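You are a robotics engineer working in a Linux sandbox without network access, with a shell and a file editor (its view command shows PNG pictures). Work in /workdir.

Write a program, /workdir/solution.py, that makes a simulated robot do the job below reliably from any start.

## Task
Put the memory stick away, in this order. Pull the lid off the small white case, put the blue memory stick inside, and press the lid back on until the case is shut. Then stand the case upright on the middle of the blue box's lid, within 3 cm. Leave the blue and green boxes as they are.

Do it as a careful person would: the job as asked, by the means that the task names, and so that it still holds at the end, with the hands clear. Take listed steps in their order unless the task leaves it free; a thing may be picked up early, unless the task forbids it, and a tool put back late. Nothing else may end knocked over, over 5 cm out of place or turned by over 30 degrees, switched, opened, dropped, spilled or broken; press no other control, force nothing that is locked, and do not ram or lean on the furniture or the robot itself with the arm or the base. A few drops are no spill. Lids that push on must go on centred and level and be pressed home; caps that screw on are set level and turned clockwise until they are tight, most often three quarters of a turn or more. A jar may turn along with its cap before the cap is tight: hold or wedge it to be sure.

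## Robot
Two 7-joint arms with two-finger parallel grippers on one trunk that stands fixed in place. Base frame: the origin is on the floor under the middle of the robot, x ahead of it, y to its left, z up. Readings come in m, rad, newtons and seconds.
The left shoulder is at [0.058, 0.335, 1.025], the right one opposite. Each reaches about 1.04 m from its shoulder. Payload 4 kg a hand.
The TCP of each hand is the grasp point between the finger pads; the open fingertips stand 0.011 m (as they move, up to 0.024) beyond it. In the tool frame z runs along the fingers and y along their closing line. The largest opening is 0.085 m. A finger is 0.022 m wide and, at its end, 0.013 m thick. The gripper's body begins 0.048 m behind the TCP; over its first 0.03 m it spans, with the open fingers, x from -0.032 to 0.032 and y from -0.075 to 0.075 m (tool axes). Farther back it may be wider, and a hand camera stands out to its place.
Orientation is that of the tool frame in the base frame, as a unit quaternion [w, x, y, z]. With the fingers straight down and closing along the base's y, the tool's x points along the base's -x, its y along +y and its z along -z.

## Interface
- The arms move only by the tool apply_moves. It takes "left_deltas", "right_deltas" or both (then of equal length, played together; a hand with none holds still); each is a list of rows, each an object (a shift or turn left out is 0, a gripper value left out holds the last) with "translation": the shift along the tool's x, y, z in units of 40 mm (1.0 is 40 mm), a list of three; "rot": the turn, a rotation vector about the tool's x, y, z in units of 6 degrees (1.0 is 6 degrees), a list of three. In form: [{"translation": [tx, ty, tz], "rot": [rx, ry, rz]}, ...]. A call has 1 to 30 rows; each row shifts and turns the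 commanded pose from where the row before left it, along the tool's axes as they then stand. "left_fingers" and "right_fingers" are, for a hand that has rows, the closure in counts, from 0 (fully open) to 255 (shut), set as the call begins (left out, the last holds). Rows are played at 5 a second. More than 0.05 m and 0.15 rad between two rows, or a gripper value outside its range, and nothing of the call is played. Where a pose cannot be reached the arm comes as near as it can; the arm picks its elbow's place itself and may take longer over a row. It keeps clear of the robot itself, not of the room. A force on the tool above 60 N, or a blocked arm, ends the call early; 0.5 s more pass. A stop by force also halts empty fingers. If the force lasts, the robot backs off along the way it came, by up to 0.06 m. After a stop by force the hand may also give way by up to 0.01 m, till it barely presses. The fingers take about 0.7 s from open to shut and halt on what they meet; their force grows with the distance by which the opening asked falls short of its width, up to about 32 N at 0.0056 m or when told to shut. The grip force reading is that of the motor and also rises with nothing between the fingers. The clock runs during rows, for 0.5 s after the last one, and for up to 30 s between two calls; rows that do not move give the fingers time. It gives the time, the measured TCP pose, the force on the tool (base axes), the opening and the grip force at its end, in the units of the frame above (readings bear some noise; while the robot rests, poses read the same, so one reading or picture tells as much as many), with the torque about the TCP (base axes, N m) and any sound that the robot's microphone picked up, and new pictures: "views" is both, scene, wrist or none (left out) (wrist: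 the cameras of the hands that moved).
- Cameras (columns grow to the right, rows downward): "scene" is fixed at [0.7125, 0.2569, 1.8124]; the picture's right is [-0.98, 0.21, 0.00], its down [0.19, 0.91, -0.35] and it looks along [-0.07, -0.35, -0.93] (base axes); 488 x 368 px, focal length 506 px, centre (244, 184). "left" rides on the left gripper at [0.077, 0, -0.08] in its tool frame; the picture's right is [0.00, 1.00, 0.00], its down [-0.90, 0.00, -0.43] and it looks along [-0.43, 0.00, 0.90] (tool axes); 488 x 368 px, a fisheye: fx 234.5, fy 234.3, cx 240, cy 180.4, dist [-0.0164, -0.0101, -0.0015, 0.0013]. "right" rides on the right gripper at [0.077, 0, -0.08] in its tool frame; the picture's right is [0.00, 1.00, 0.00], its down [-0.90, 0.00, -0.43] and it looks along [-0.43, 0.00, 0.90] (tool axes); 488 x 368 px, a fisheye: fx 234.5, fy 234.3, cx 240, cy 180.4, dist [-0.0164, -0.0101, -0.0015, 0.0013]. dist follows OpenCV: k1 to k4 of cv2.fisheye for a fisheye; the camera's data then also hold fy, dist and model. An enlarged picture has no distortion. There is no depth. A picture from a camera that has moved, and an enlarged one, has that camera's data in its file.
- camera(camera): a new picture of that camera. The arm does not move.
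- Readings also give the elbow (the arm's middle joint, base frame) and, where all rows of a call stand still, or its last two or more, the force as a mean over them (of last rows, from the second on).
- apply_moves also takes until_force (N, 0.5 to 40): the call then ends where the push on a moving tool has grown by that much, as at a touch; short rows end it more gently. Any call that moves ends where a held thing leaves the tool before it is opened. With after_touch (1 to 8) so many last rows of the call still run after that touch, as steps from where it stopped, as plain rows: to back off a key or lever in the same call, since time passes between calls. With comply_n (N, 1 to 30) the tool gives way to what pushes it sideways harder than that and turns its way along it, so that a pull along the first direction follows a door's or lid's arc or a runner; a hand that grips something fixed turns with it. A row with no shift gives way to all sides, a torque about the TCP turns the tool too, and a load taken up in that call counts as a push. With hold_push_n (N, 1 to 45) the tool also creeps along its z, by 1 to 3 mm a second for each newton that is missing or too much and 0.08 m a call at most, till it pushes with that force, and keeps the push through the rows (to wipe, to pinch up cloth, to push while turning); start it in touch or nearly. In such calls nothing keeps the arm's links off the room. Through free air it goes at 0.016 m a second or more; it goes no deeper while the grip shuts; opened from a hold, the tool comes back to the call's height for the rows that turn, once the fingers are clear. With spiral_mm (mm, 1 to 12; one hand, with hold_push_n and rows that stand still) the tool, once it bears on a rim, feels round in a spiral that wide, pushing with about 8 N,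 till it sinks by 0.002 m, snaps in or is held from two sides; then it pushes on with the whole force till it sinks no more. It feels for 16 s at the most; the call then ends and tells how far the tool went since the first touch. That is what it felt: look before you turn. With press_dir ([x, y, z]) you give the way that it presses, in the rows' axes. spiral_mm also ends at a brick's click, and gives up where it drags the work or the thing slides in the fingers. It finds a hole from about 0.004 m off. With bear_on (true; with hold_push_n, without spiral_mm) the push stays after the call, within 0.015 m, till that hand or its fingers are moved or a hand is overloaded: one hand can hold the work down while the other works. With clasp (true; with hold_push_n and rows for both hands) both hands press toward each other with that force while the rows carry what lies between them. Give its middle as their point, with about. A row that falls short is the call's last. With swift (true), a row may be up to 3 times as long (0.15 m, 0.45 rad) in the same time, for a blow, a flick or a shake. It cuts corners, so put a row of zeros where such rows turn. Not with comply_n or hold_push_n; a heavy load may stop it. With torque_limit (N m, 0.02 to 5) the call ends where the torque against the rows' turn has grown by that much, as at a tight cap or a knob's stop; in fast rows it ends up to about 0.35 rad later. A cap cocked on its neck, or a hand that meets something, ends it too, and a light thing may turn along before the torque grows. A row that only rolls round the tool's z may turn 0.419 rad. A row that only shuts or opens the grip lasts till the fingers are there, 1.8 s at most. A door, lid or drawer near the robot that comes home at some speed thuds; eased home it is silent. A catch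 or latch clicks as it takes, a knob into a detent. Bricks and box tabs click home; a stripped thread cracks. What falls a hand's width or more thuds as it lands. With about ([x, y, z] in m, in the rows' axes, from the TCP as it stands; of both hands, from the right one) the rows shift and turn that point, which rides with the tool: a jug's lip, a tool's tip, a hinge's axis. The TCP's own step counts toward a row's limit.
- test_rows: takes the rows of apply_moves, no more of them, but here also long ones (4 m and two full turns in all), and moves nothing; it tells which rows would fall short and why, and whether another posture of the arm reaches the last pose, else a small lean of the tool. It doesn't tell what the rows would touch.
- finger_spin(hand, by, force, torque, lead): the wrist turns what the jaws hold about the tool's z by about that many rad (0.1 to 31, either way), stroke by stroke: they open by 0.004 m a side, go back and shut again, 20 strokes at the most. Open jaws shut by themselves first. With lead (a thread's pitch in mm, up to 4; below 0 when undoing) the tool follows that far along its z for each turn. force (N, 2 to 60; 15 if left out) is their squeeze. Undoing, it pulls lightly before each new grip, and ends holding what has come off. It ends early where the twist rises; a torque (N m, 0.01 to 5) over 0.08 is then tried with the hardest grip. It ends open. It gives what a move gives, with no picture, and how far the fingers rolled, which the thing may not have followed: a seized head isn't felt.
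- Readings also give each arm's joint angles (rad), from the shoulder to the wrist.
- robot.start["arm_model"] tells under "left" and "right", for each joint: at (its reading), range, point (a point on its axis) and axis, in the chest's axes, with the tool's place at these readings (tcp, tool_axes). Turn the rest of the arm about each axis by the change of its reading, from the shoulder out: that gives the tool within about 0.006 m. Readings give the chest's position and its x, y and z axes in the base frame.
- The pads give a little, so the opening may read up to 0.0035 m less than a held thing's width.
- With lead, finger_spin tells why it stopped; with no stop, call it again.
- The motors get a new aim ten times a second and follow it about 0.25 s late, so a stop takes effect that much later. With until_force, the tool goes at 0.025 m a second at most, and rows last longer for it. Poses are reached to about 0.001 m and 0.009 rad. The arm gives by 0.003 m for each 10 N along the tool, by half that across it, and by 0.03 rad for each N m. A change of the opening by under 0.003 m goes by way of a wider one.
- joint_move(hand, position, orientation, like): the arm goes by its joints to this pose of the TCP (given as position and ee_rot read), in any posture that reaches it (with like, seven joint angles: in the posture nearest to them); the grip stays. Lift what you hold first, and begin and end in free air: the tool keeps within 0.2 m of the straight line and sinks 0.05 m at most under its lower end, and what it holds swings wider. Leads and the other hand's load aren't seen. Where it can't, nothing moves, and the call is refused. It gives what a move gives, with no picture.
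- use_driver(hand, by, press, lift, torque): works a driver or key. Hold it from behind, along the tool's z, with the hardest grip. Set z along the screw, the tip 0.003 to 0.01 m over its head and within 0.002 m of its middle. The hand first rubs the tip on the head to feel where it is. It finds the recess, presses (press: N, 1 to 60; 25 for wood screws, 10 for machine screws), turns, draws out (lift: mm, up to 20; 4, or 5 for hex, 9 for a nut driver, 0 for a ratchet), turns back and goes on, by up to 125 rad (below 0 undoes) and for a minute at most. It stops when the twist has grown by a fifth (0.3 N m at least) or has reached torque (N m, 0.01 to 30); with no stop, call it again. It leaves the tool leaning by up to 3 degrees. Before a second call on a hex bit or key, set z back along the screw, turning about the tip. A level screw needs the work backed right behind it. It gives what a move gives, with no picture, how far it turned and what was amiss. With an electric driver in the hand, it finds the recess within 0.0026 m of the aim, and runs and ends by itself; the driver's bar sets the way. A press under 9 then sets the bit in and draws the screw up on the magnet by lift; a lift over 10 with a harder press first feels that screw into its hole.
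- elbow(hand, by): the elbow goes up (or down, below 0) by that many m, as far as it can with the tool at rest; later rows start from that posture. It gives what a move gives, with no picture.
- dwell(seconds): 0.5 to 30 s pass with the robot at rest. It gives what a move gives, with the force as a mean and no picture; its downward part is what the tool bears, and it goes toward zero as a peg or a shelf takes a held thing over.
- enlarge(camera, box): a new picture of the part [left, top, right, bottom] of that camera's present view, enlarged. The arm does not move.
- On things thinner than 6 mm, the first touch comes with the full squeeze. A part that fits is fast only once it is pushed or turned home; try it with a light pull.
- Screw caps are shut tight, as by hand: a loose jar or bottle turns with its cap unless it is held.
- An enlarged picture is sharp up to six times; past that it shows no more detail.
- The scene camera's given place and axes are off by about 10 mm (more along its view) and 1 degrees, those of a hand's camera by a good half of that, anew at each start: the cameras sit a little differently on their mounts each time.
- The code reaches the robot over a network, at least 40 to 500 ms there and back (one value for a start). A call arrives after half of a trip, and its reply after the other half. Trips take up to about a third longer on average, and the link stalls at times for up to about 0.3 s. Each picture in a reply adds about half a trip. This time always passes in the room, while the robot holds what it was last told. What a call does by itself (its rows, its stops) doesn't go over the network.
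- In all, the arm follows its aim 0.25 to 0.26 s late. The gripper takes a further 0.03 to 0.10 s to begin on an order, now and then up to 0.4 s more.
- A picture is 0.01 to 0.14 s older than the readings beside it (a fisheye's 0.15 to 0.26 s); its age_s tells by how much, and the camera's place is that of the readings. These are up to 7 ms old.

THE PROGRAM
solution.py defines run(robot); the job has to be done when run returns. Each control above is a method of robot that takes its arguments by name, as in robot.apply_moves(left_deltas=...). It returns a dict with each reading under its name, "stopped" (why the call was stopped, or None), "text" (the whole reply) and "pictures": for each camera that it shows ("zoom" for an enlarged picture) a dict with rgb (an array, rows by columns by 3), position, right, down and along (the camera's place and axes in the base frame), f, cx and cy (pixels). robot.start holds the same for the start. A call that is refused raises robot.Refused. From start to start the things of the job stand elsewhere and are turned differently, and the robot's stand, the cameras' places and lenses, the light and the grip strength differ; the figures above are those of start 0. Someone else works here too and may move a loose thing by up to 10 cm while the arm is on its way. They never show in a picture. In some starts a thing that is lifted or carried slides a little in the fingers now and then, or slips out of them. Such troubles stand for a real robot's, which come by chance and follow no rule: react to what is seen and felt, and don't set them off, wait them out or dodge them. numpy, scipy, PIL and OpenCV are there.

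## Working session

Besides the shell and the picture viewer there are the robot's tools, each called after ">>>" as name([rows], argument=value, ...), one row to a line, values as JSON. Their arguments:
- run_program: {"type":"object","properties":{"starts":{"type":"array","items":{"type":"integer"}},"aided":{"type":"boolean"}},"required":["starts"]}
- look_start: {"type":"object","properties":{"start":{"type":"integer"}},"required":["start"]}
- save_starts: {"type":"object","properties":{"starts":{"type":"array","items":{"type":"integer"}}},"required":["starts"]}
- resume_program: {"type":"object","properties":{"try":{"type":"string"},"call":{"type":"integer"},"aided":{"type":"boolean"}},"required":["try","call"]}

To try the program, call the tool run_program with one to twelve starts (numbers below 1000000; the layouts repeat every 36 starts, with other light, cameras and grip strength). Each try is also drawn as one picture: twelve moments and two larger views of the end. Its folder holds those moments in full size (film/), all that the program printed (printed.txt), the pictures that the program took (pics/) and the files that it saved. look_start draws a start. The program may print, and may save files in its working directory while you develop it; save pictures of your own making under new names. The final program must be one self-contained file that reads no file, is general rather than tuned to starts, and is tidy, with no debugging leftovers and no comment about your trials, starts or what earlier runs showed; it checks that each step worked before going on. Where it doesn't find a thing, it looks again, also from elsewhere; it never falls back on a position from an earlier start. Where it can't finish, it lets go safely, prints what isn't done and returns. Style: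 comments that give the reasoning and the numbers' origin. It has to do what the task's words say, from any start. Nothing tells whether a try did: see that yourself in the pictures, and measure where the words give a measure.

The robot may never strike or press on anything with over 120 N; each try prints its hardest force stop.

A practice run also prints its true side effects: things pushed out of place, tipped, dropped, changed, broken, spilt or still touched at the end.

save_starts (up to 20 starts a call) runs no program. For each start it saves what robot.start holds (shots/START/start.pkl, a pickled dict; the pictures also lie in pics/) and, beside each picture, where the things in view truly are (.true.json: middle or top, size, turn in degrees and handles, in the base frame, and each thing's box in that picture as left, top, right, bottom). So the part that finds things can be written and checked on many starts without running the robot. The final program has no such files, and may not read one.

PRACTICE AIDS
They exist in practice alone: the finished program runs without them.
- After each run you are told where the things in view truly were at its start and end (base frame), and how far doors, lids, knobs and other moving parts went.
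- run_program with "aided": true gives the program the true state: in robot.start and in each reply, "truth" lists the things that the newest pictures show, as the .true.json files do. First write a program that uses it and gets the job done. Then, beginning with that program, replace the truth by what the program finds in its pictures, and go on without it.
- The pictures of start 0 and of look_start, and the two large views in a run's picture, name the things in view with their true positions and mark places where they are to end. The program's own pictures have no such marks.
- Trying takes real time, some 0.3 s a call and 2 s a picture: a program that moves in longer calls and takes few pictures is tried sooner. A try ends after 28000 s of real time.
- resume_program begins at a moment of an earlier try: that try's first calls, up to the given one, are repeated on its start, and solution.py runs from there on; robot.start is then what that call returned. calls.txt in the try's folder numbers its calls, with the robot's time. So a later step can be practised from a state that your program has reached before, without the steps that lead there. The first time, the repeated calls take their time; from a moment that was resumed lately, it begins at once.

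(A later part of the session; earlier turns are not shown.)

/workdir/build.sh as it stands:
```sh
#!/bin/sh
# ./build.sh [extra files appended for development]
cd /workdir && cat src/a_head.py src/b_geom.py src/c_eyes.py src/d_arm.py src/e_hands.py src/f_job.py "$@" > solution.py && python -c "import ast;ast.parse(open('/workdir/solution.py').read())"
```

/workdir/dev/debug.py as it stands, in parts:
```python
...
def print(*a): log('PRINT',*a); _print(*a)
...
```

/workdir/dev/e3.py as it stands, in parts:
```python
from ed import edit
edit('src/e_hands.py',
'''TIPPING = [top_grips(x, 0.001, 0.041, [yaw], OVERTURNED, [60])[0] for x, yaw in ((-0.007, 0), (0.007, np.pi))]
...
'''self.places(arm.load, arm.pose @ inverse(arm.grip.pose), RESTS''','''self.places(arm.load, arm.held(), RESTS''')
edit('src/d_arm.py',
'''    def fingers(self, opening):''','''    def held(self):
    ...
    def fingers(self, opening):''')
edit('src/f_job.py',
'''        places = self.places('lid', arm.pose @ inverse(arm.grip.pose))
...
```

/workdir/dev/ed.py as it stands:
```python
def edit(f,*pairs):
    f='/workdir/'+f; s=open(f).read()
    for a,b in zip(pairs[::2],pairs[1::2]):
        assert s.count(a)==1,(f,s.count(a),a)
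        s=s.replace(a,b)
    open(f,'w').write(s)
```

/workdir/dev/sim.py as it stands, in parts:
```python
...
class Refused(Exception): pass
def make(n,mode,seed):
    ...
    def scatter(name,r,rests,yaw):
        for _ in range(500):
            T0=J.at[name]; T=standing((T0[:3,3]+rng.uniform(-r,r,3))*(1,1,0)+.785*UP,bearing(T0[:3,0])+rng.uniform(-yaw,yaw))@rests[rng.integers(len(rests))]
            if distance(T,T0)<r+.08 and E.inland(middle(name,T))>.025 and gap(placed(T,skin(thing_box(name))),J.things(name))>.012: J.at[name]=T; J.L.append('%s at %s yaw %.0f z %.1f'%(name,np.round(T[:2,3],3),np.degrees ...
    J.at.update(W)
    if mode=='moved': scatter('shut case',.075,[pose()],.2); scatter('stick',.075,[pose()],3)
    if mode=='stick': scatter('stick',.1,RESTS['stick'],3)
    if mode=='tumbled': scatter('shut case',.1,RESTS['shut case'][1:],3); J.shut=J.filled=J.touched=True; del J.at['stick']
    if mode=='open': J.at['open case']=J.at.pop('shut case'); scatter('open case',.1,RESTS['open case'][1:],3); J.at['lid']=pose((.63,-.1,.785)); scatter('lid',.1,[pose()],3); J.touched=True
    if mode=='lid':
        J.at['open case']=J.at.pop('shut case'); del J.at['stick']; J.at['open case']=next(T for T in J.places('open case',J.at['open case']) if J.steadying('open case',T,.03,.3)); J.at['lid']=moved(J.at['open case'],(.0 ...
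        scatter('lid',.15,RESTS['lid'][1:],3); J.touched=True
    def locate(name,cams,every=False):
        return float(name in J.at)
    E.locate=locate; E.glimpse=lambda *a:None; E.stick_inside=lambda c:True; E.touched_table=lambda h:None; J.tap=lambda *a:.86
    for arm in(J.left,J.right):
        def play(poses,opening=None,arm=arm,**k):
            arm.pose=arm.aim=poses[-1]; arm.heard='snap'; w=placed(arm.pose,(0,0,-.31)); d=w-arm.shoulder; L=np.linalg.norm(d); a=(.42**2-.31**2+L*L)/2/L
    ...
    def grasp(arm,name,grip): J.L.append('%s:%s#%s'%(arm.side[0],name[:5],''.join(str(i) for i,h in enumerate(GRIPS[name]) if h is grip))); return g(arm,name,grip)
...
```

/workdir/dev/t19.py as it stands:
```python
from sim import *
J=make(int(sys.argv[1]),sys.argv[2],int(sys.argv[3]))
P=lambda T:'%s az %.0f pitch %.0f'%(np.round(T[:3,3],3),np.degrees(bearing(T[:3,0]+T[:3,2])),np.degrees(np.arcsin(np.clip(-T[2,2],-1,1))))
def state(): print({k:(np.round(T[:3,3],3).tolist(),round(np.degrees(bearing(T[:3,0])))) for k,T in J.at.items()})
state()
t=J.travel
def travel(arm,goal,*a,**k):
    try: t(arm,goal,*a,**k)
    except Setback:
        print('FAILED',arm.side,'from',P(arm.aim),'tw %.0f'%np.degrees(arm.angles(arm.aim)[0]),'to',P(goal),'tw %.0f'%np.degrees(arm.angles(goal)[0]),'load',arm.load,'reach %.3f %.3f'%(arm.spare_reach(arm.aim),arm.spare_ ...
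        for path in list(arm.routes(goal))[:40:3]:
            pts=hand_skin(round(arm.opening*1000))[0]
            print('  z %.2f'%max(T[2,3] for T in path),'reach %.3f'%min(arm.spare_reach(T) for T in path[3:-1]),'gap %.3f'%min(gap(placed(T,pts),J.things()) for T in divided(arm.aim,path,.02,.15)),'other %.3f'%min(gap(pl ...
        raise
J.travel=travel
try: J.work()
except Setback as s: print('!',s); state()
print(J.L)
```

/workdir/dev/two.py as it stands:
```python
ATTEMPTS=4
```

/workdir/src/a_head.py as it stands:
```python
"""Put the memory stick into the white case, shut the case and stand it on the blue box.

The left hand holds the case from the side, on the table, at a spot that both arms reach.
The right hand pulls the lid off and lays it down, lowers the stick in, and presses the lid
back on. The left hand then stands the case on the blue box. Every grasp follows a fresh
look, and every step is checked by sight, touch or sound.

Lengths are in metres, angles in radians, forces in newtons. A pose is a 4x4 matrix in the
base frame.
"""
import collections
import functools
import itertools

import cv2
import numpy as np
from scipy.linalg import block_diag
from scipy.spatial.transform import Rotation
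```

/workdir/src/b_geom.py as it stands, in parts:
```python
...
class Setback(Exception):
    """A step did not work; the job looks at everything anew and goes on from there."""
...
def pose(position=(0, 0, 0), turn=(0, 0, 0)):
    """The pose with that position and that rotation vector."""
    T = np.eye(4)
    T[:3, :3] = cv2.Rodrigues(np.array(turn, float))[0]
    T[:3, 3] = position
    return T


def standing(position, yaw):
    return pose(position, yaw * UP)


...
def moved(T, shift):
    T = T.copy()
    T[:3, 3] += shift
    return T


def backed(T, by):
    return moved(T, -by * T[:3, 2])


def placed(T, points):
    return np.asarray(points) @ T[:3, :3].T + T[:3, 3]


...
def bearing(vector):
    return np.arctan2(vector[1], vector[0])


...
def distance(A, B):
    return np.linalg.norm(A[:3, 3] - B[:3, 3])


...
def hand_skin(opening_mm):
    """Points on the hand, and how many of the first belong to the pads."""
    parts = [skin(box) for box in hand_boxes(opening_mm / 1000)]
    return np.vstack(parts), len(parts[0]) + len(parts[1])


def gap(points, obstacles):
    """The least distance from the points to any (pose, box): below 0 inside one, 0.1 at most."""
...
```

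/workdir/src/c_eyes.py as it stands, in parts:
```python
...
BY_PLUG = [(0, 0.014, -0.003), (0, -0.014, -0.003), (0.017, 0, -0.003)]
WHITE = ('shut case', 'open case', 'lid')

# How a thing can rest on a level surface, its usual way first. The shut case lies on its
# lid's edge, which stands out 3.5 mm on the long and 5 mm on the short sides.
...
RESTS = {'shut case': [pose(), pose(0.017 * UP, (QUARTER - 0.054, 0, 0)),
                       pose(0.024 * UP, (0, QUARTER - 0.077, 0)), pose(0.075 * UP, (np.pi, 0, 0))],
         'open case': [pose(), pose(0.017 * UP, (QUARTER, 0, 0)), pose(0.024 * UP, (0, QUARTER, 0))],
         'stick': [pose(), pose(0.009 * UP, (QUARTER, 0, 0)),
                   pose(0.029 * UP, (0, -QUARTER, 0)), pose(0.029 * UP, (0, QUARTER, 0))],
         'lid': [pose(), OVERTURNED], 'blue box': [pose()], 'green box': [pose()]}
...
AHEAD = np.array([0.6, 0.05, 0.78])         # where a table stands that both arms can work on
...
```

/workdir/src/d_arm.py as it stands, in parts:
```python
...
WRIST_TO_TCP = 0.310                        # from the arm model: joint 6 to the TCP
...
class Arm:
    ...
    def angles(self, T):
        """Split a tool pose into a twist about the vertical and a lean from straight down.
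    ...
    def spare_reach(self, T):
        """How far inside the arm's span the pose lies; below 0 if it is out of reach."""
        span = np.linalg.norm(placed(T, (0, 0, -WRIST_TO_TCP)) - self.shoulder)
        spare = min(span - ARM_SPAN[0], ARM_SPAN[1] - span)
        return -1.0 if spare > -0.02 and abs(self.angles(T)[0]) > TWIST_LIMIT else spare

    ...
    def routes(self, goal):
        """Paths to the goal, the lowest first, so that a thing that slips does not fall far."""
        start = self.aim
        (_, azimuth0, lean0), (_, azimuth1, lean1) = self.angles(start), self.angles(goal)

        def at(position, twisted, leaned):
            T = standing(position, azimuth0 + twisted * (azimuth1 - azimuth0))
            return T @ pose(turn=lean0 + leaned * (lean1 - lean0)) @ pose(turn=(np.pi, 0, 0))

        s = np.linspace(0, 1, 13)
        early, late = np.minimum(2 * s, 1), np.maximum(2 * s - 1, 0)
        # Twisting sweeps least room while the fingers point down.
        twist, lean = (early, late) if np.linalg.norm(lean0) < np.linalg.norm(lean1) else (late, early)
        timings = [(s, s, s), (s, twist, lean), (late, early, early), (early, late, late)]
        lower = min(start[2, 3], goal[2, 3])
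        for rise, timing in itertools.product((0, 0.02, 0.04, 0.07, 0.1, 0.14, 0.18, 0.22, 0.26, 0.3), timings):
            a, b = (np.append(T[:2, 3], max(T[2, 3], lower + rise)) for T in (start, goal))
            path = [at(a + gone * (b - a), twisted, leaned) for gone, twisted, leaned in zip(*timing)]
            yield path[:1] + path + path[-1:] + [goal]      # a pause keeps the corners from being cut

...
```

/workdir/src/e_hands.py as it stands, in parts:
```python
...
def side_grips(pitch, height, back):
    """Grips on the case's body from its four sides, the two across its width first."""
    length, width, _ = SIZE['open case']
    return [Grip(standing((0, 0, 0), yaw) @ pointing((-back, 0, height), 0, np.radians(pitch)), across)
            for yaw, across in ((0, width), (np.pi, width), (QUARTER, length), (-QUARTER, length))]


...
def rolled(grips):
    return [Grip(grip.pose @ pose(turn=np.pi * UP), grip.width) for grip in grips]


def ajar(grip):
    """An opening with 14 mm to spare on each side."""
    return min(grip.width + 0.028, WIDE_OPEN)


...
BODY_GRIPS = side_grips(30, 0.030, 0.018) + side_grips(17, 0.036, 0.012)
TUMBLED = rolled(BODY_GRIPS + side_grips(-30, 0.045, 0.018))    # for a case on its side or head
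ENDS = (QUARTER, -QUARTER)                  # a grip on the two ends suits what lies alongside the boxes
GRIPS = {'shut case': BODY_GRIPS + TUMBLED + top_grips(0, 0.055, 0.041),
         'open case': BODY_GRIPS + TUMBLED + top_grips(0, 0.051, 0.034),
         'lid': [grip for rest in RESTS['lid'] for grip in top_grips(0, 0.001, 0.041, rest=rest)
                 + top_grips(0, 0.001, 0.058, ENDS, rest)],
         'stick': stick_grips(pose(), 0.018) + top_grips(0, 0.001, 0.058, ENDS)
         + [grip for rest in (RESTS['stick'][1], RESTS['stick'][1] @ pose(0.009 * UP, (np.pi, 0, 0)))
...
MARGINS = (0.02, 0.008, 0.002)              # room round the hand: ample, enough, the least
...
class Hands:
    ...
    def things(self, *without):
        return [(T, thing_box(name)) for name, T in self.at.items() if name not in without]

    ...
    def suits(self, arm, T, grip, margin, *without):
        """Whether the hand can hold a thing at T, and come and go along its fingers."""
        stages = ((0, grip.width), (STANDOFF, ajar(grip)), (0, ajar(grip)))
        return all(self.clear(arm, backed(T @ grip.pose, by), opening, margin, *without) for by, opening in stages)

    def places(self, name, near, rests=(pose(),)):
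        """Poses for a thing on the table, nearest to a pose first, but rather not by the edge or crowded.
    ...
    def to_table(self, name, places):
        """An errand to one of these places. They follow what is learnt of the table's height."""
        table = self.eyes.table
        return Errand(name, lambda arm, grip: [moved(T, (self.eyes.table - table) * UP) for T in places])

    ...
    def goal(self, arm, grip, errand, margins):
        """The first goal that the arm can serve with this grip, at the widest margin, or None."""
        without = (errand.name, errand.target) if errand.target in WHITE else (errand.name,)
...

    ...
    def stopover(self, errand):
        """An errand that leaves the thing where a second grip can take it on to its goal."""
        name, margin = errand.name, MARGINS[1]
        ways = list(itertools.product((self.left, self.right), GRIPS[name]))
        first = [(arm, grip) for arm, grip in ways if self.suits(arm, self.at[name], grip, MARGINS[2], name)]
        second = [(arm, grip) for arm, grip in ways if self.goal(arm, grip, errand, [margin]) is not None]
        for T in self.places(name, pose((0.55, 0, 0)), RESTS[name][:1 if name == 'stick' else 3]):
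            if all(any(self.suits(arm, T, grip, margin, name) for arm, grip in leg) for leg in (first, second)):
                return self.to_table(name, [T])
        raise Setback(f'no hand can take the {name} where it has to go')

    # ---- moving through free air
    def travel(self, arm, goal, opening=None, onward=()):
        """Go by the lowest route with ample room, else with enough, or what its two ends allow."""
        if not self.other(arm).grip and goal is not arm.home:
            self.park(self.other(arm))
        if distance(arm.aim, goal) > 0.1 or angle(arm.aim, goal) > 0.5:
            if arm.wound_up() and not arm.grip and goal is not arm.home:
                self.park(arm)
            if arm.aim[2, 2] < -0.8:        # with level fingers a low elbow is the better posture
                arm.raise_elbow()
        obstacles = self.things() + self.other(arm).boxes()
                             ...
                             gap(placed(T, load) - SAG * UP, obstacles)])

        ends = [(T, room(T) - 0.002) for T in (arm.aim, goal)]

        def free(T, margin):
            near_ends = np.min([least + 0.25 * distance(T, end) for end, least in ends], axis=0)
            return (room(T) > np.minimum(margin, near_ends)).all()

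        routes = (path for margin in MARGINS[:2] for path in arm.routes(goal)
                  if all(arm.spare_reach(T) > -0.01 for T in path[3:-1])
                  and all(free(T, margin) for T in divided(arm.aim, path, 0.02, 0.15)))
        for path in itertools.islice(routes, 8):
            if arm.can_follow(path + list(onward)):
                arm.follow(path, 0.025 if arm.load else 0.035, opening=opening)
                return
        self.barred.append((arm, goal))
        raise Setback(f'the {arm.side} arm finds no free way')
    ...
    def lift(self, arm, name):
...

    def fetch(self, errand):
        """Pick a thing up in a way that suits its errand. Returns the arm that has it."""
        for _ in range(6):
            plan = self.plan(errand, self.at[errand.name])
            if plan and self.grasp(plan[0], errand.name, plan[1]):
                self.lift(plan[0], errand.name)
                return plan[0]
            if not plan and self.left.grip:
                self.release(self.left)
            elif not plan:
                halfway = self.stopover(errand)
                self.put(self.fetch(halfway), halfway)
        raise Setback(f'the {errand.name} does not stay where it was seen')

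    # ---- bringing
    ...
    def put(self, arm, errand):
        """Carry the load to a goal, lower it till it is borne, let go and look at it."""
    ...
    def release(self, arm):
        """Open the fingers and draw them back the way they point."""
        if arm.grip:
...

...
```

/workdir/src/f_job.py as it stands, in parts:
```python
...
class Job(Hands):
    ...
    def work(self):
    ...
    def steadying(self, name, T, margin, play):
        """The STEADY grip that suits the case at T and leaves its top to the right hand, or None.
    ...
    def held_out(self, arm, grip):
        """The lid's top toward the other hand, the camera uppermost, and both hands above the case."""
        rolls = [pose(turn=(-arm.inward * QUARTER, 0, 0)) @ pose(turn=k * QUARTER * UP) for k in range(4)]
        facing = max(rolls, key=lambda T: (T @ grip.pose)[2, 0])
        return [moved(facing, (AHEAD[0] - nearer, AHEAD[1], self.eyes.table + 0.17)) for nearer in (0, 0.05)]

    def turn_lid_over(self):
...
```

```bash
cd /workdir/dev && sleep 200; tail -n +21 sim1.txt | cut -c1-200; for a in "0 tumbled 0" "11 tumbled 11" "24 tumbled 24"; do OMP_NUM_THREADS=1 python t19.py $a | cut -c1-220 | grep -v "^{"; done
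```

```text
open 27 of 36 cpu mean 10 max 18
  3 3 False 7s open case at [0.627 0.032] yaw 135 z 0.0 lid at [ 0.553 -0.122] yaw -24 z 1.0 l:open #19 !the left arm finds no free way !the shut case is nowhere to be seen
  4 4 False 9s open case at [0.764 0.123] yaw -37 z 0.0 lid at [ 0.605 -0.04 ] yaw 128 z 1.0 !no hand can take the open case where it has to go
  6 6 False 6s open case at [0.648 0.125] yaw 64 z 0.0 lid at [ 0.657 -0.065] yaw 62 z 1.0 !no hand can take the open case where it has to go
  12 12 False 7s open case at [0.625 0.21 ] yaw -3 z 0.0 lid at [ 0.576 -0.066] yaw 136 z 1.0 !no hand can take the open case where it has to go
  13 13 False 11s open case at [0.783 0.156] yaw 25 z 0.0 lid at [ 0.719 -0.077] yaw 141 z 1.0 !no hand can take the open case where it has to go
  16 16 False 8s open case at [0.653 0.142] yaw 55 z 0.0 lid at [ 0.534 -0.025] yaw -157 z 1.0 !no hand can take the open case where it has to go
  18 18 False 8s open case at [0.655 0.164] yaw -36 z 0.0 lid at [ 0.643 -0.071] yaw -8 z 1.0 !no hand can take the open case where it has to go
  20 20 True 18s open case at [0.631 0.042] yaw 115 z 0.0 lid at [ 0.544 -0.18 ] yaw 67 z 1.0 l:open #19 !the left arm finds no free way l:open #3 l:open #7 r:stick#0 l:open # r:lid#1
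  21 21 False 10s open case at [0.696 0.177] yaw -34 z 0.0 lid at [ 0.665 -0.161] yaw 169 z 1.0 !no hand can take the open case where it has to go
  23 23 False 8s open case at [0.714 0.22 ] yaw -26 z 0.0 lid at [ 0.701 -0.16 ] yaw 74 z 1.0 l:open #7 l:stick#0 !the left arm finds no free way
  24 24 True 16s open case at [0.606 0.066] yaw 109 z 0.0 lid at [ 0.644 -0.025] yaw 83 z 1.0 l:open #19 !the left arm finds no free way r:open #7 l:stick#0 l:open # r:lid#12 r:lid#0 l:shut #1
  27 27 True 12s open case at [0.764 0.102] yaw -129 z 0.0 lid at [ 0.59  -0.129] yaw -80 z 1.0 l:open #3 !the left arm finds no free way l:stick#0 l:open # r:lid#0
FAILED left from [0.712 0.095 0.838] az -149 pitch 63 tw -129 to [0.851 0.038 1.042] az -60 pitch 30 tw -39 load shut case reach 0.090 0.031
  z 1.04 reach -0.082 gap -0.033 other 0.100
  z 1.04 reach -0.194 gap -0.037 other 0.100
  z 1.04 reach 0.002 gap -0.015 other 0.100
  z 1.04 reach -0.194 gap -0.028 other 0.100
  z 1.04 reach -0.092 gap -0.022 other 0.100
  z 1.04 reach -0.194 gap -0.025 other 0.100
  z 1.04 reach -0.018 gap 0.000 other 0.100
  z 1.04 reach -0.207 gap 0.010 other 0.100
  z 1.04 reach -0.110 gap 0.018 other 0.100
  z 1.04 reach -0.194 gap 0.018 other 0.100
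  z 1.06 reach -0.063 gap 0.018 other 0.100
  z 1.10 reach -0.236 gap 0.018 other 0.100
  z 1.14 reach -0.156 gap 0.018 other 0.100
  z 1.14 reach -0.233 gap 0.018 other 0.100
! the left arm finds no free way
['shut case at [0.737 0.11 ] yaw -59 z 0.1', 'l:shut #3']
FAILED left from [0.661 0.12  0.846] az 125 pitch 56 tw 145 to [0.603 0.05  0.846] az -180 pitch 56 tw -152 load shut case reach 0.202 0.184
  z 0.85 reach -0.090 gap -0.019 other 0.100
  z 0.85 reach -0.079 gap 0.002 other 0.100
  z 0.87 reach -1.000 gap -0.014 other 0.100
  z 0.89 reach -0.100 gap -0.006 other 0.100
  z 0.92 reach -0.099 gap -0.000 other 0.100
  z 0.92 reach -0.089 gap 0.024 other 0.100
  z 0.95 reach -1.000 gap -0.001 other 0.100
  z 0.99 reach -0.121 gap 0.023 other 0.100
  z 1.03 reach -0.126 gap 0.061 other 0.100
  z 1.03 reach -0.116 gap 0.074 other 0.100
  z 1.07 reach -1.000 gap 0.094 other 0.100
  z 1.11 reach -0.160 gap 0.094 other 0.100
  z 1.15 reach -0.170 gap 0.094 other 0.100
  z 1.15 reach -0.161 gap 0.094 other 0.100
! the left arm finds no free way
['shut case at [0.636 0.156] yaw -55 z 0.1', 'l:shut #16']
FAILED right from [0.676 0.133 0.838] az 169 pitch 63 tw 132 to [ 0.781 -0.065  1.042] az 60 pitch 30 tw 39 load shut case reach 0.021 0.100
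  z 1.04 reach -0.082 gap -0.017 other 0.076
  z 1.04 reach -0.129 gap -0.027 other 0.082
  z 1.04 reach -0.074 gap -0.029 other 0.067
  z 1.04 reach -0.198 gap -0.018 other 0.046
  z 1.04 reach -0.093 gap -0.002 other 0.082
  z 1.04 reach -0.129 gap -0.010 other 0.082
  z 1.04 reach -0.092 gap -0.004 other 0.080
  z 1.04 reach -0.211 gap 0.014 other 0.048
  z 1.04 reach -0.115 gap 0.034 other 0.082
  z 1.04 reach -0.129 gap 0.031 other 0.082
  z 1.06 reach -0.133 gap 0.043 other 0.082
  z 1.10 reach -0.239 gap 0.043 other 0.082
  z 1.14 reach -0.162 gap 0.043 other 0.082
  z 1.14 reach -0.169 gap 0.043 other 0.082
! the right arm finds no free way
['shut case at [0.704 0.127] yaw -101 z 0.1', 'r:shut #3']
```

```bash
cd /workdir/dev && cat > e5.py <<'EOF'
from ed import edit
edit('src/d_arm.py',
'''        """Paths to the goal, the lowest first, so that a thing that slips does not fall far."""
''','''        """Paths to the goal, the lowest first, so that a thing that slips does not fall far.

        The hand turns about its TCP or, where that swings the wrist out of reach, about the wrist.
        """
''',
'''        def at(position, twisted, leaned):
            T = standing(position, azimuth0 + twisted * (azimuth1 - azimuth0))
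            return T @ pose(turn=lean0 + leaned * (lean1 - lean0)) @ pose(turn=(np.pi, 0, 0))
''','''        def at(pivot, position, twisted, leaned):
            T = standing(position, azimuth0 + twisted * (azimuth1 - azimuth0))
            T = T @ pose(turn=lean0 + leaned * (lean1 - lean0)) @ pose(turn=(np.pi, 0, 0))
            return moved(T, pivot * T[:3, 2] * (1, 1, 0))
''',
'''        lower = min(start[2, 3], goal[2, 3])
        for rise, timing in itertools.product((0, 0.02, 0.04, 0.07, 0.1, 0.14, 0.18, 0.22, 0.26, 0.3), timings):
            a, b = (np.append(T[:2, 3], max(T[2, 3], lower + rise)) for T in (start, goal))
            path = [at(a + gone * (b - a), twisted, leaned) for gone, twisted, leaned in zip(*timing)]
''','''        heights = min(start[2, 3], goal[2, 3]) + np.array([0, 0.02, 0.04, 0.07, 0.1, 0.14, 0.18, 0.22, 0.26, 0.3])
        for pivot, height, timing in itertools.product((0, WRIST_TO_TCP), heights, timings):
            a, b = (np.append(backed(T, pivot)[:2, 3], max(T[2, 3], height)) for T in (start, goal))
            path = [at(pivot, a + gone * (b - a), twisted, leaned) for gone, twisted, leaned in zip(*timing)]
''')
edit('src/e_hands.py',
'''for margin in MARGINS[:2] for path in arm.routes(goal)''','''for margin in MARGINS for path in arm.routes(goal)''',
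'''"""Go by the lowest route with ample room, else with enough, or what its two ends allow."""''',
'''"""Go by the lowest route at the widest margin, which near its ends is what they allow."""''')
edit('src/f_job.py',
'''        return [moved(facing, (AHEAD[0] - nearer, AHEAD[1], self.eyes.table + 0.17)) for nearer in (0, 0.05)]
''','''        return [moved(facing, AHEAD + (-nearer, 0, height)) for height in (0.18, 0.25) for nearer in (0, 0.05)]
''')
EOF
python e5.py; cat > t20.py <<'EOF'
from sim import *
for n in map(int,sys.argv[2].split(',')):
    J=make(n,sys.argv[1],n)
    so=J.stopover
    def stopover(e):
        name=e.name; ways=list(itertools.product((J.left,J.right),enumerate(GRIPS[name])))
        T=J.at[name]
        print(n,name,np.round(T[:3,3],3),'top toward %.0f'%np.degrees(bearing(T[:3,2])),'first',[a.side[0]+str(i) for a,(i,g) in ways if J.suits(a,T,g,.002,name)],'second',[a.side[0]+str(i) for a,(i,g) in ways if J.goal(a,g,e,[.008]) is not None])
        for a,(i,g) in ways:
            P=T@g.pose
            if P[2,2]<-.5: 
                pts,pads=hand_skin(round(ajar(g)*1000)); p=placed(P,pts)
                print('    ',a.side[0],i,'pitch %.0f'%np.degrees(np.arcsin(-P[2,2])),'tw %.0f'%np.degrees(a.angles(P)[0]),'reach %.3f %.3f'%(a.spare_reach(P),a.spare_reach(backed(P,.07))),'low %.4f'%(placed(P,hand_skin(round(g.width*1000))[0])[:,2].min()-.785),'gap %.3f'%gap(p,J.things(name))) if a is J.left or P[1,3]<.1 else 0
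        return so(e)
    J.stopover=stopover
    try: J.work()
    except Setback as s: print('!',s)
EOF
OMP_NUM_THREADS=1 python t20.py tumbled 12,13,14,15,16,27
```

```text
12 shut case [0.625 0.21  0.809] top toward -3 first [] second ['l0', 'l1', 'l2', 'l3', 'l4', 'l5', 'l6', 'l7', 'l8', 'l9', 'l10', 'l11', 'l12', 'l13', 'l14', 'l15', 'r0', 'r1', 'r2', 'r3', 'r4', 'r5', 'r6', 'r7', 'r8', 'r9', 'r10', 'r11', 'r12', 'r13', 'r14', 'r15', 'r26', 'r27']
     l 0 pitch 64 tw 9 reach -0.031 -0.070 low 0.0190 gap 0.003
     l 4 pitch 77 tw 9 reach 0.025 -0.003 low 0.0142 gap 0.006
     l 8 pitch 64 tw -171 reach -0.031 -0.070 low 0.0190 gap 0.026
     l 12 pitch 77 tw -171 reach -1.000 -1.000 low 0.0142 gap 0.041
     l 16 pitch 56 tw -171 reach -1.000 -1.000 low 0.0204 gap 0.085
     l 26 pitch 39 tw 8 reach -0.181 -0.235 low 0.0172 gap -0.032
! no hand can take the shut case where it has to go
13 shut case [0.783 0.156 0.802] top toward -65 first [] second ['l0', 'l1', 'l2', 'l3', 'l4', 'l5', 'l6', 'l7', 'l8', 'l9', 'l10', 'l11', 'l12', 'l13', 'l14', 'l15', 'r0', 'r1', 'r2', 'r3', 'r4', 'r5', 'r6', 'r7', 'r8', 'r9', 'r10', 'r11', 'r12', 'r13', 'r14', 'r15']
     l 3 pitch 63 tw -49 reach -0.151 -0.182 low 0.0131 gap -0.015
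     l 7 pitch 76 tw -49 reach -0.110 -0.132 low 0.0081 gap 0.006
     l 11 pitch 63 tw 131 reach -0.151 -0.182 low 0.0131 gap -0.003
     l 15 pitch 76 tw 131 reach -0.110 -0.132 low 0.0081 gap 0.015
     l 19 pitch 57 tw 131 reach 0.037 0.048 low 0.0140 gap -0.012
! no hand can take the shut case where it has to go
14 shut case [0.706 0.057 0.809] top toward -129 first [] second ['l0', 'l1', 'l2', 'l3', 'l4', 'l5', 'l6', 'l7', 'l8', 'l9', 'l10', 'l11', 'l12', 'l13', 'l14', 'l15', 'l26', 'l27', 'r0', 'r1', 'r2', 'r3', 'r4', 'r5', 'r6', 'r7', 'r8', 'r9', 'r10', 'r11', 'r12', 'r13', 'r14', 'r15', 'r26', 'r27']
     l 0 pitch 64 tw -104 reach 0.031 0.021 low 0.0190 gap -0.024
     l 4 pitch 77 tw -103 reach 0.023 0.012 low 0.0142 gap -0.024
     l 8 pitch 64 tw 76 reach 0.031 0.021 low 0.0190 gap -0.024
     l 12 pitch 77 tw 77 reach 0.023 0.012 low 0.0142 gap -0.024
     l 16 pitch 56 tw 77 reach -0.040 -0.064 low 0.0204 gap -0.009
     l 26 pitch 39 tw -100 reach 0.026 0.013 low 0.0172 gap -0.007
     r 0 pitch 64 tw -160 reach 0.102 0.117 low 0.0190 gap -0.024
     r 4 pitch 77 tw -159 reach 0.045 0.045 low 0.0142 gap -0.024
     r 8 pitch 64 tw 20 reach 0.102 0.117 low 0.0190 gap -0.024
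     r 12 pitch 77 tw 21 reach 0.045 0.045 low 0.0142 gap -0.024
     r 16 pitch 56 tw 21 reach -0.170 -0.213 low 0.0204 gap -0.009
     r 26 pitch 39 tw -158 reach 0.181 0.139 low 0.0172 gap -0.007
! no hand can take the shut case where it has to go
15 shut case [0.679 0.219 0.809] top toward -49 first [] second ['l0', 'l1', 'l2', 'l3', 'l4', 'l5', 'l6', 'l7', 'l8', 'l9', 'l10', 'l11', 'l12', 'l13', 'l14', 'l15', 'l26', 'l27', 'r0', 'r1', 'r2', 'r3', 'r4', 'r5', 'r6', 'r7', 'r8', 'r9', 'r10', 'r11', 'r12', 'r13', 'r14', 'r15', 'r26', 'r27']
     l 0 pitch 64 tw -37 reach -0.054 -0.089 low 0.0190 gap -0.010
     l 4 pitch 77 tw -37 reach -0.006 -0.031 low 0.0142 gap 0.011
     l 8 pitch 64 tw 143 reach -0.054 -0.089 low 0.0190 gap 0.001
     l 12 pitch 77 tw 143 reach -0.006 -0.031 low 0.0142 gap 0.011
     l 16 pitch 56 tw 143 reach 0.176 0.192 low 0.0204 gap -0.002
     l 26 pitch 39 tw -35 reach -0.186 -0.236 low 0.0172 gap -0.055
! no hand can take the shut case where it has to go
16 shut case [0.653 0.142 0.802] top toward -35 first [] second ['l0', 'l1', 'l2', 'l3', 'l4', 'l5', 'l6', 'l7', 'l8', 'l9', 'l10', 'l11', 'l12', 'l13', 'l14', 'l15', 'l26', 'l27', 'r0', 'r1', 'r2', 'r3', 'r4', 'r5', 'r6', 'r7', 'r8', 'r9', 'r10', 'r11', 'r12', 'r13', 'r14', 'r15', 'r26', 'r27']
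     l 3 pitch 63 tw -17 reach -0.077 -0.116 low 0.0131 gap -0.051
     l 7 pitch 76 tw -16 reach -0.022 -0.050 low 0.0081 gap -0.034
     l 11 pitch 63 tw 163 reach -0.077 -0.116 low 0.0131 gap -0.040
     l 15 pitch 76 tw 164 reach -0.022 -0.050 low 0.0081 gap -0.022
     l 19 pitch 57 tw 164 reach -1.000 -1.000 low 0.0140 gap 0.024
! no hand can take the shut case where it has to go
27 shut case [0.715 0.084 0.809] top toward 46 first [] second ['l0', 'l1', 'l2', 'l3', 'l4', 'l5', 'l6', 'l7', 'l8', 'l9', 'l10', 'l11', 'l12', 'l13', 'l14', 'l15', 'r0', 'r1', 'r2', 'r3', 'r4', 'r5', 'r6', 'r7', 'r8', 'r9', 'r10', 'r11', 'r12', 'r13', 'r14', 'r15', 'r26', 'r27']
     l 0 pitch 64 tw 65 reach -0.070 -0.096 low 0.0190 gap 0.011
     l 4 pitch 77 tw 65 reach -0.040 -0.060 low 0.0142 gap 0.013
     l 8 pitch 64 tw -115 reach -0.070 -0.096 low 0.0190 gap 0.015
     l 12 pitch 77 tw -115 reach -0.040 -0.060 low 0.0142 gap 0.013
     l 16 pitch 56 tw -116 reach 0.049 0.048 low 0.0204 gap -0.007
     l 26 pitch 39 tw 62 reach -0.161 -0.199 low 0.0172 gap -0.034
! no hand can take the shut case where it has to go
```

```bash
cd /workdir/dev && cat > e6.py <<'EOF'
from ed import edit
edit('src/e_hands.py',
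'''TUMBLED = rolled(BODY_GRIPS + side_grips(-30, 0.045, 0.018))    # for a case on its side or head
''','''UNDERHAND = side_grips(0, 0.036, 0.012) + side_grips(-30, 0.045, 0.018)
TUMBLED = UNDERHAND + rolled(BODY_GRIPS + UNDERHAND)        # for a case on its side or head
''',
'''        """An errand that leaves the thing where a second grip can take it on to its goal."""
''','''        """An errand that leaves the thing where a second grip can take it on to its goal, or None."""
''',
'''                return self.to_table(name, [T])
        raise Setback(f'no hand can take the {name} where it has to go')
''','''                return self.to_table(name, [T])
        return None

    def clearing(self, name):
        """An errand that takes a thing's nearest loose neighbour a hand's breadth away from it, or None."""
        here = self.at[name]
        crowd = [other for other in LOOSE if other in self.at and other != name and distance(self.at[other], here) < 0.13]
        if not crowd:
            return None
        other = min(crowd, key=lambda other: distance(self.at[other], here))
        return self.to_table(other, [T for T in self.places(other, self.at[other], RESTS[other][:2])
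                                     if distance(T, here) > 0.13])
''',
'''    def fetch(self, errand):
        """Pick a thing up in a way that suits its errand. Returns the arm that has it."""
        for _ in range(6):
            plan = self.plan(errand, self.at[errand.name])
            if plan and self.grasp(plan[0], errand.name, plan[1]):
                self.lift(plan[0], errand.name)
                return plan[0]
            if not plan and self.left.grip:
                self.release(self.left)
            elif not plan:
                halfway = self.stopover(errand)
                self.put(self.fetch(halfway), halfway)
        raise Setback(f'the {errand.name} does not stay where it was seen')
''','''    def fetch(self, errand, detours=2):
        """Pick a thing up in a way that suits its errand. Returns the arm that has it."""
        for _ in range(6):
            plan = self.plan(errand, self.at[errand.name])
            if plan:
                if self.grasp(plan[0], errand.name, plan[1]):
                    self.lift(plan[0], errand.name)
                    return plan[0]
            elif self.left.grip:
                self.release(self.left)
            else:
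                detour = detours and (self.stopover(errand) or self.clearing(errand.name))
                if not detour:
                    raise Setback(f'no hand can take the {errand.name} where it has to go')
                self.put(self.fetch(detour, detours - 1), detour)
        raise Setback(f'the {errand.name} does not stay where it was seen')
''')
edit('src/c_eyes.py',
'''WHITE = ('shut case', 'open case', 'lid')
''','''WHITE = ('shut case', 'open case', 'lid')
LOOSE = WHITE + ('stick',)
''')
edit('dev/sim.py',"    if mode=='lid':","""    if mode=='near':
        s0=J.at.pop('stick'); J.at['open case']=J.at.pop('shut case'); J.at['open case']=next(T for T in J.places('open case',J.at['open case']) if J.steadying('open case',T,.03,.3)); J.touched=True
        J.at['stick']=J.at['lid']=J.at['open case']; del J.at['lid']; scatter('stick',.07,RESTS['stick'][:2],3); J.at['lid']=J.at['open case']; scatter('lid',.07,RESTS['lid'],3)
    if mode=='lid':""")
EOF
python e6.py; (OMP_NUM_THREADS=1 timeout 2000 python sim.py tumbled,near,open,lid 1 > sim1.txt 2>&1 &) ; sleep 570; cut -c1-200 sim1.txt
```

```text
tumbled 32 of 36 cpu mean 3 max 7
  13 13 False 4s shut case at [0.783 0.156] yaw 25 z 0.1 !no hand can take the shut case where it has to go
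  14 14 False 5s shut case at [0.706 0.057] yaw -129 z 0.1 !no hand can take the shut case where it has to go
  15 15 False 5s shut case at [0.679 0.219] yaw -49 z 0.1 !no hand can take the shut case where it has to go
  27 27 False 5s shut case at [0.715 0.084] yaw 46 z 0.1 !no hand can take the shut case where it has to go
near 35 of 36 cpu mean 10 max 30
  14 14 False 6s stick at [ 0.651 -0.003] yaw -118 z 0.0 lid at [ 0.516 -0.024] yaw 175 z -1.0 l:open #1 !no hand can take the stick where it has to go
open 33 of 36 cpu mean 11 max 21
  4 4 False 10s open case at [0.764 0.123] yaw -37 z 0.0 lid at [ 0.605 -0.04 ] yaw 128 z 1.0 !no hand can take the open case where it has to go
  13 13 False 11s open case at [0.783 0.156] yaw 25 z 0.0 lid at [ 0.719 -0.077] yaw 141 z 1.0 !no hand can take the open case where it has to go
  23 23 False 11s open case at [0.714 0.22 ] yaw -26 z 0.0 lid at [ 0.701 -0.16 ] yaw 74 z 1.0 l:open #7 l:stick#0 !the left arm finds no free way

```

```bash
cd /workdir && sleep 100; tail -n 4 dev/sim1.txt | cut -c1-200; ./build.sh dev/two.py dev/debug.py && echo built
```

```text
  13 13 False 11s open case at [0.783 0.156] yaw 25 z 0.0 lid at [ 0.719 -0.077] yaw 141 z 1.0 !no hand can take the open case where it has to go
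  23 23 False 11s open case at [0.714 0.22 ] yaw -26 z 0.0 lid at [ 0.701 -0.16 ] yaw 74 z 1.0 l:open #7 l:stick#0 !the left arm finds no free way
lid 36 of 36 cpu mean 7 max 10

built
```

>>> run_program(starts=[19,17,23,25,26,28,29,30,32,34,12,24], aided=true)

```text
start 19: the program ran to its end; ended at 454 s after 255 calls; force stops 0; side effects: none; picture: runs/021_start19/film.png
truly, at the start (base frame, m): small case middle [0.746, 0.121, 0.82], turned 107.0 degrees; usb stick middle [0.574, 0.092, 0.789], turned 98.0 degrees; box lid middle [0.895, -0.014, 0.963], turned 112.0 degrees
truly, at the end (base frame, m): small case middle [0.894, -0.014, 1.011], turned 120.0 degrees; usb stick middle [0.889, -0.007, 1.009], turned -46.0 degrees; box lid middle [0.895, -0.014, 0.963], turned 113.0 degrees
truly, parts that move: stop button slides from 0 (shut) to 6 (open) mm: 0 at the start, 0 to 0 on the way, 0 at the end
Done: the stick is in the shut case, which stands on the blue box.
450 s, cpu 54

start 17: the program ran to its end; ended at 285 s after 263 calls; force stops 0; side effects: none; picture: runs/021_start17/film.png
truly, at the start (base frame, m): small case middle [0.71, 0.085, 0.82], turned 107.0 degrees; usb stick middle [0.754, -0.144, 0.789], turned -51.0 degrees; box lid middle [0.86, -0.049, 0.963], turned 112.0 degrees; small case lid middle [0.71, 0.085, 0.855], turned 107.0 degrees
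truly, at the end (base frame, m): small case middle [0.61, -0.001, 0.82], turned 107.0 degrees; usb stick middle [0.748, -0.149, 0.794], turned -95.0 degrees; box lid middle [0.86, -0.049, 0.963], turned 112.0 degrees; small case lid middle [0.61, -0.1, 0.79], turned 107.0 degrees; stop button middle [0.91, 0.284, 0.884], slid to 0.0 (shut 0.0, open 0.006)
truly, parts that move: stop button slides from 0 (shut) to 6 (open) mm: 0 at the start, 0 to 0 on the way, 0 at the end
Setback: the right arm stopped: stopped in row 8 (right hand): the held thing left the tool; the commanded pose is now the measured one.
Setback: no hand can take the stick where it has to go.
Setback: no hand can take the stick where it has to go.
Setback: no hand can take the stick where it has to go.
Not done: put the stick into the case, shut the case, stand the case on the blue box.
285 s, cpu 81

start 23: the program ran to its end; ended at 404 s after 243 calls; force stops 0; side effects: none; picture: runs/021_start23/film.png
truly, at the start (base frame, m): small case middle [0.675, 0.192, 0.82], turned 107.0 degrees; usb stick middle [0.52, 0.074, 0.789], turned 65.0 degrees; box lid middle [0.824, 0.057, 0.963], turned 112.0 degrees; small case lid middle [0.675, 0.192, 0.855], turned 107.0 degrees
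truly, at the end (base frame, m): small case middle [0.823, 0.057, 1.011], turned 120.0 degrees; usb stick middle [0.827, 0.055, 1.009], turned -64.0 degrees; box lid middle [0.824, 0.057, 0.963], turned 112.0 degrees; small case lid middle [0.823, 0.057, 1.046], turned 120.0 degrees; stop button middle [0.875, 0.39, 0.884], slid to 0.0 (shut 0.0, open 0.006)
truly, parts that move: stop button slides from 0 (shut) to 6 (open) mm: 0 at the start, 0 to 0 on the way, 0 at the end
Done: the stick is in the shut case, which stands on the blue box.
401 s, cpu 52

start 25: the program ran to its end; ended at 334 s after 218 calls; force stops 0; side effects: none; picture: runs/021_start25/film.png
truly, at the start (base frame, m): small case middle [0.675, 0.05, 0.82], turned 107.0 degrees; usb stick middle [0.493, 0.029, 0.789], turned 135.0 degrees; box lid middle [0.824, -0.084, 0.963], turned 112.0 degrees
truly, at the end (base frame, m): small case middle [0.822, -0.082, 1.011], turned 120.0 degrees; usb stick middle [0.821, -0.084, 1.009], turned 133.0 degrees; box lid middle [0.824, -0.084, 0.963], turned 112.0 degrees; small case lid middle [0.822, -0.082, 1.046], turned 119.0 degrees; stop button middle [0.875, 0.249, 0.884], slid to 0.0 (shut 0.0, open 0.006); box middle [0.824, -0.084, 0.912], turned 112.0 degrees
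truly, parts that move: stop button slides from 0 (shut) to 6 (open) mm: 0 at the start, 0 to 0 on the way, 0 at the end
Done: the stick is in the shut case, which stands on the blue box.
333 s, cpu 50

start 26: the program ran to its end; ended at 387 s after 224 calls; force stops 0; side effects: none; picture: runs/021_start26/film.png
truly, at the start (base frame, m): small case middle [0.64, 0.085, 0.82], turned 107.0 degrees; usb stick middle [0.459, -0.078, 0.789], turned 104.0 degrees; box lid middle [0.789, -0.049, 0.963], turned 112.0 degrees
truly, at the end (base frame, m): small case middle [0.791, -0.051, 1.011], turned 120.0 degrees; usb stick middle [0.789, -0.044, 1.008], turned -68.0 degrees; box lid middle [0.789, -0.049, 0.963], turned 112.0 degrees; small case lid middle [0.791, -0.051, 1.046], turned 120.0 degrees; stop button middle [0.839, 0.284, 0.884], slid to 0.0 (shut 0.0, open 0.006); stop button box middle [0.852, 0.318, 0.827], turned 69.0 degrees; box middle [0.789, -0.049, 0.912], turned 112.0 degrees
truly, parts that move: stop button slides from 0 (shut) to 6 (open) mm: 0 at the start, 0 to 0 on the way, 0 at the end
Done: the stick is in the shut case, which stands on the blue box.
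384 s, cpu 44

start 28: the program ran to its end; ended at 305 s after 217 calls; force stops 0; side effects: none; picture: runs/021_start28/film.png
truly, at the start (base frame, m): small case middle [0.64, 0.085, 0.82], turned 107.0 degrees; usb stick middle [0.402, -0.001, 0.789], turned -164.0 degrees; box lid middle [0.789, -0.049, 0.963], turned 112.0 degrees; small case lid middle [0.64, 0.085, 0.855], turned 107.0 degrees
truly, at the end (base frame, m): small case middle [0.791, -0.047, 1.011], turned 120.0 degrees; usb stick middle [0.793, -0.046, 1.009], turned -62.0 degrees; box lid middle [0.789, -0.049, 0.963], turned 113.0 degrees; small case lid middle [0.791, -0.047, 1.046], turned 120.0 degrees; stop button middle [0.839, 0.284, 0.884], slid to 0.0 (shut 0.0, open 0.006); stop button box middle [0.852, 0.318, 0.827], turned 69.0 degrees; box middle [0.789, -0.049, 0.912], turned 113.0 degrees
truly, parts that move: stop button slides from 0 (shut) to 6 (open) mm: 0 at the start, 0 to 0 on the way, 0 at the end
Done: the stick is in the shut case, which stands on the blue box.
304 s, cpu 41

start 29: the program ran to its end; ended at 456 s after 266 calls; force stops 0; side effects: none; picture: runs/021_start29/film.png
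truly, at the start (base frame, m): small case middle [0.675, 0.121, 0.82], turned 107.0 degrees; usb stick middle [0.505, -0.096, 0.789], turned 59.0 degrees; box lid middle [0.824, -0.014, 0.963], turned 112.0 degrees; small case lid middle [0.675, 0.121, 0.855], turned 107.0 degrees
truly, at the end (base frame, m): small case middle [0.825, -0.013, 1.011], turned 120.0 degrees; usb stick middle [0.824, -0.005, 1.009], turned -64.0 degrees; box lid middle [0.824, -0.014, 0.963], turned 113.0 degrees; stop button middle [0.875, 0.32, 0.884], slid to 0.0 (shut 0.0, open 0.006); small case lid middle [0.825, -0.013, 1.046], turned 120.0 degrees
truly, parts that move: stop button slides from 0 (shut) to 6 (open) mm: 0 at the start, 0 to 0 on the way, 0 at the end
Done: the stick is in the shut case, which stands on the blue box.
453 s, cpu 59

start 30: the program ran to its end; ended at 329 s after 229 calls; force stops 0; side effects: none; picture: runs/021_start30/film.png
truly, at the start (base frame, m): small case middle [0.64, 0.085, 0.82], turned 107.0 degrees; usb stick middle [0.59, -0.121, 0.789], turned -174.0 degrees; box lid middle [0.789, -0.049, 0.963], turned 112.0 degrees; small case lid middle [0.64, 0.085, 0.855], turned 107.0 degrees
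truly, at the end (base frame, m): small case middle [0.789, -0.05, 1.011], turned 121.0 degrees; usb stick middle [0.789, -0.053, 1.009], turned -44.0 degrees; box lid middle [0.789, -0.049, 0.963], turned 112.0 degrees; small case lid middle [0.789, -0.05, 1.046], turned 120.0 degrees; stop button middle [0.839, 0.284, 0.884], slid to 0.0 (shut 0.0, open 0.006); stop button box middle [0.852, 0.318, 0.827], turned 69.0 degrees; box middle [0.789, -0.049, 0.912], turned 112.0 degrees
truly, parts that move: stop button slides from 0 (shut) to 6 (open) mm: 0 at the start, 0 to 0 on the way, 0 at the end
Done: the stick is in the shut case, which stands on the blue box.
327 s, cpu 44

start 32: the program ran to its end; ended at 348 s after 215 calls; force stops 0; side effects: none; picture: runs/021_start32/film.png
truly, at the start (base frame, m): small case middle [0.675, 0.121, 0.82], turned 107.0 degrees; usb stick middle [0.427, 0.074, 0.789], turned -6.0 degrees; box lid middle [0.824, -0.014, 0.963], turned 112.0 degrees
truly, at the end (base frame, m): small case middle [0.825, -0.013, 1.011], turned 120.0 degrees; usb stick middle [0.825, -0.013, 1.009], turned -54.0 degrees; box lid middle [0.824, -0.014, 0.963], turned 112.0 degrees; stop button middle [0.875, 0.32, 0.884], slid to 0.0 (shut 0.0, open 0.006); small case lid middle [0.825, -0.013, 1.046], turned 119.0 degrees
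truly, parts that move: stop button slides from 0 (shut) to 6 (open) mm: 0 at the start, 0 to 0 on the way, 0 at the end
Done: the stick is in the shut case, which stands on the blue box.
345 s, cpu 46

start 34: the program ran to its end; ended at 325 s after 220 calls; force stops 0; side effects: none; picture: runs/021_start34/film.png
truly, at the start (base frame, m): small case middle [0.675, 0.05, 0.82], turned 107.0 degrees; usb stick middle [0.462, -0.115, 0.789], turned 76.0 degrees; box lid middle [0.824, -0.084, 0.963], turned 112.0 degrees; small case lid middle [0.675, 0.05, 0.855], turned 107.0 degrees
truly, at the end (base frame, m): small case middle [0.822, -0.086, 1.011], turned 120.0 degrees; usb stick middle [0.823, -0.086, 1.009], turned -60.0 degrees; box lid middle [0.824, -0.084, 0.963], turned 113.0 degrees; small case lid middle [0.822, -0.086, 1.046], turned 120.0 degrees; stop button middle [0.875, 0.249, 0.884], slid to 0.0 (shut 0.0, open 0.006); box middle [0.824, -0.084, 0.912], turned 113.0 degrees
truly, parts that move: stop button slides from 0 (shut) to 6 (open) mm: 0 at the start, 0 to 0 on the way, 0 at the end
Done: the stick is in the shut case, which stands on the blue box.
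324 s, cpu 43

start 12: the program ran to its end; ended at 320 s after 223 calls; force stops 0; side effects: none; picture: runs/021_start12/film.png
truly, at the start (base frame, m): small case middle [0.675, 0.121, 0.82], turned 107.0 degrees; usb stick middle [0.638, 0.021, 0.789], turned -66.0 degrees; box lid middle [0.824, -0.014, 0.963], turned 112.0 degrees; small case lid middle [0.675, 0.121, 0.855], turned 107.0 degrees
truly, at the end (base frame, m): small case middle [0.822, -0.014, 1.011], turned 120.0 degrees; usb stick middle [0.823, -0.017, 1.009], turned -49.0 degrees; box lid middle [0.824, -0.014, 0.963], turned 113.0 degrees; stop button middle [0.875, 0.32, 0.884], slid to 0.0 (shut 0.0, open 0.006); small case lid middle [0.822, -0.014, 1.046], turned 120.0 degrees
truly, parts that move: stop button slides from 0 (shut) to 6 (open) mm: 0 at the start, 0 to 0 on the way, 0 at the end
Done: the stick is in the shut case, which stands on the blue box.
319 s, cpu 48

start 24: the program ran to its end; ended at 387 s after 255 calls; force stops 0; side effects: none; picture: runs/021_start24/film.png
truly, at the start (base frame, m): small case middle [0.64, 0.085, 0.82], turned 107.0 degrees; usb stick middle [0.581, 0.132, 0.789], turned 52.0 degrees; box lid middle [0.789, -0.049, 0.963], turned 112.0 degrees; small case lid middle [0.64, 0.085, 0.855], turned 107.0 degrees; box middle [0.789, -0.049, 0.912], turned 112.0 degrees
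truly, at the end (base frame, m): small case middle [0.79, -0.049, 1.011], turned 119.0 degrees; usb stick middle [0.791, -0.049, 1.009], turned -58.0 degrees; box lid middle [0.789, -0.049, 0.963], turned 113.0 degrees; small case lid middle [0.79, -0.049, 1.046], turned 119.0 degrees; stop button middle [0.839, 0.284, 0.884], slid to 0.0 (shut 0.0, open 0.006); stop button box middle [0.852, 0.318, 0.827], turned 69.0 degrees; box middle [0.789, -0.049, 0.912], turned 113.0 degrees
truly, parts that move: stop button slides from 0 (shut) to 6 (open) mm: 0 at the start, 0 to 0 on the way, 0 at the end
Done: the stick is in the shut case, which stands on the blue box.
386 s, cpu 48
```

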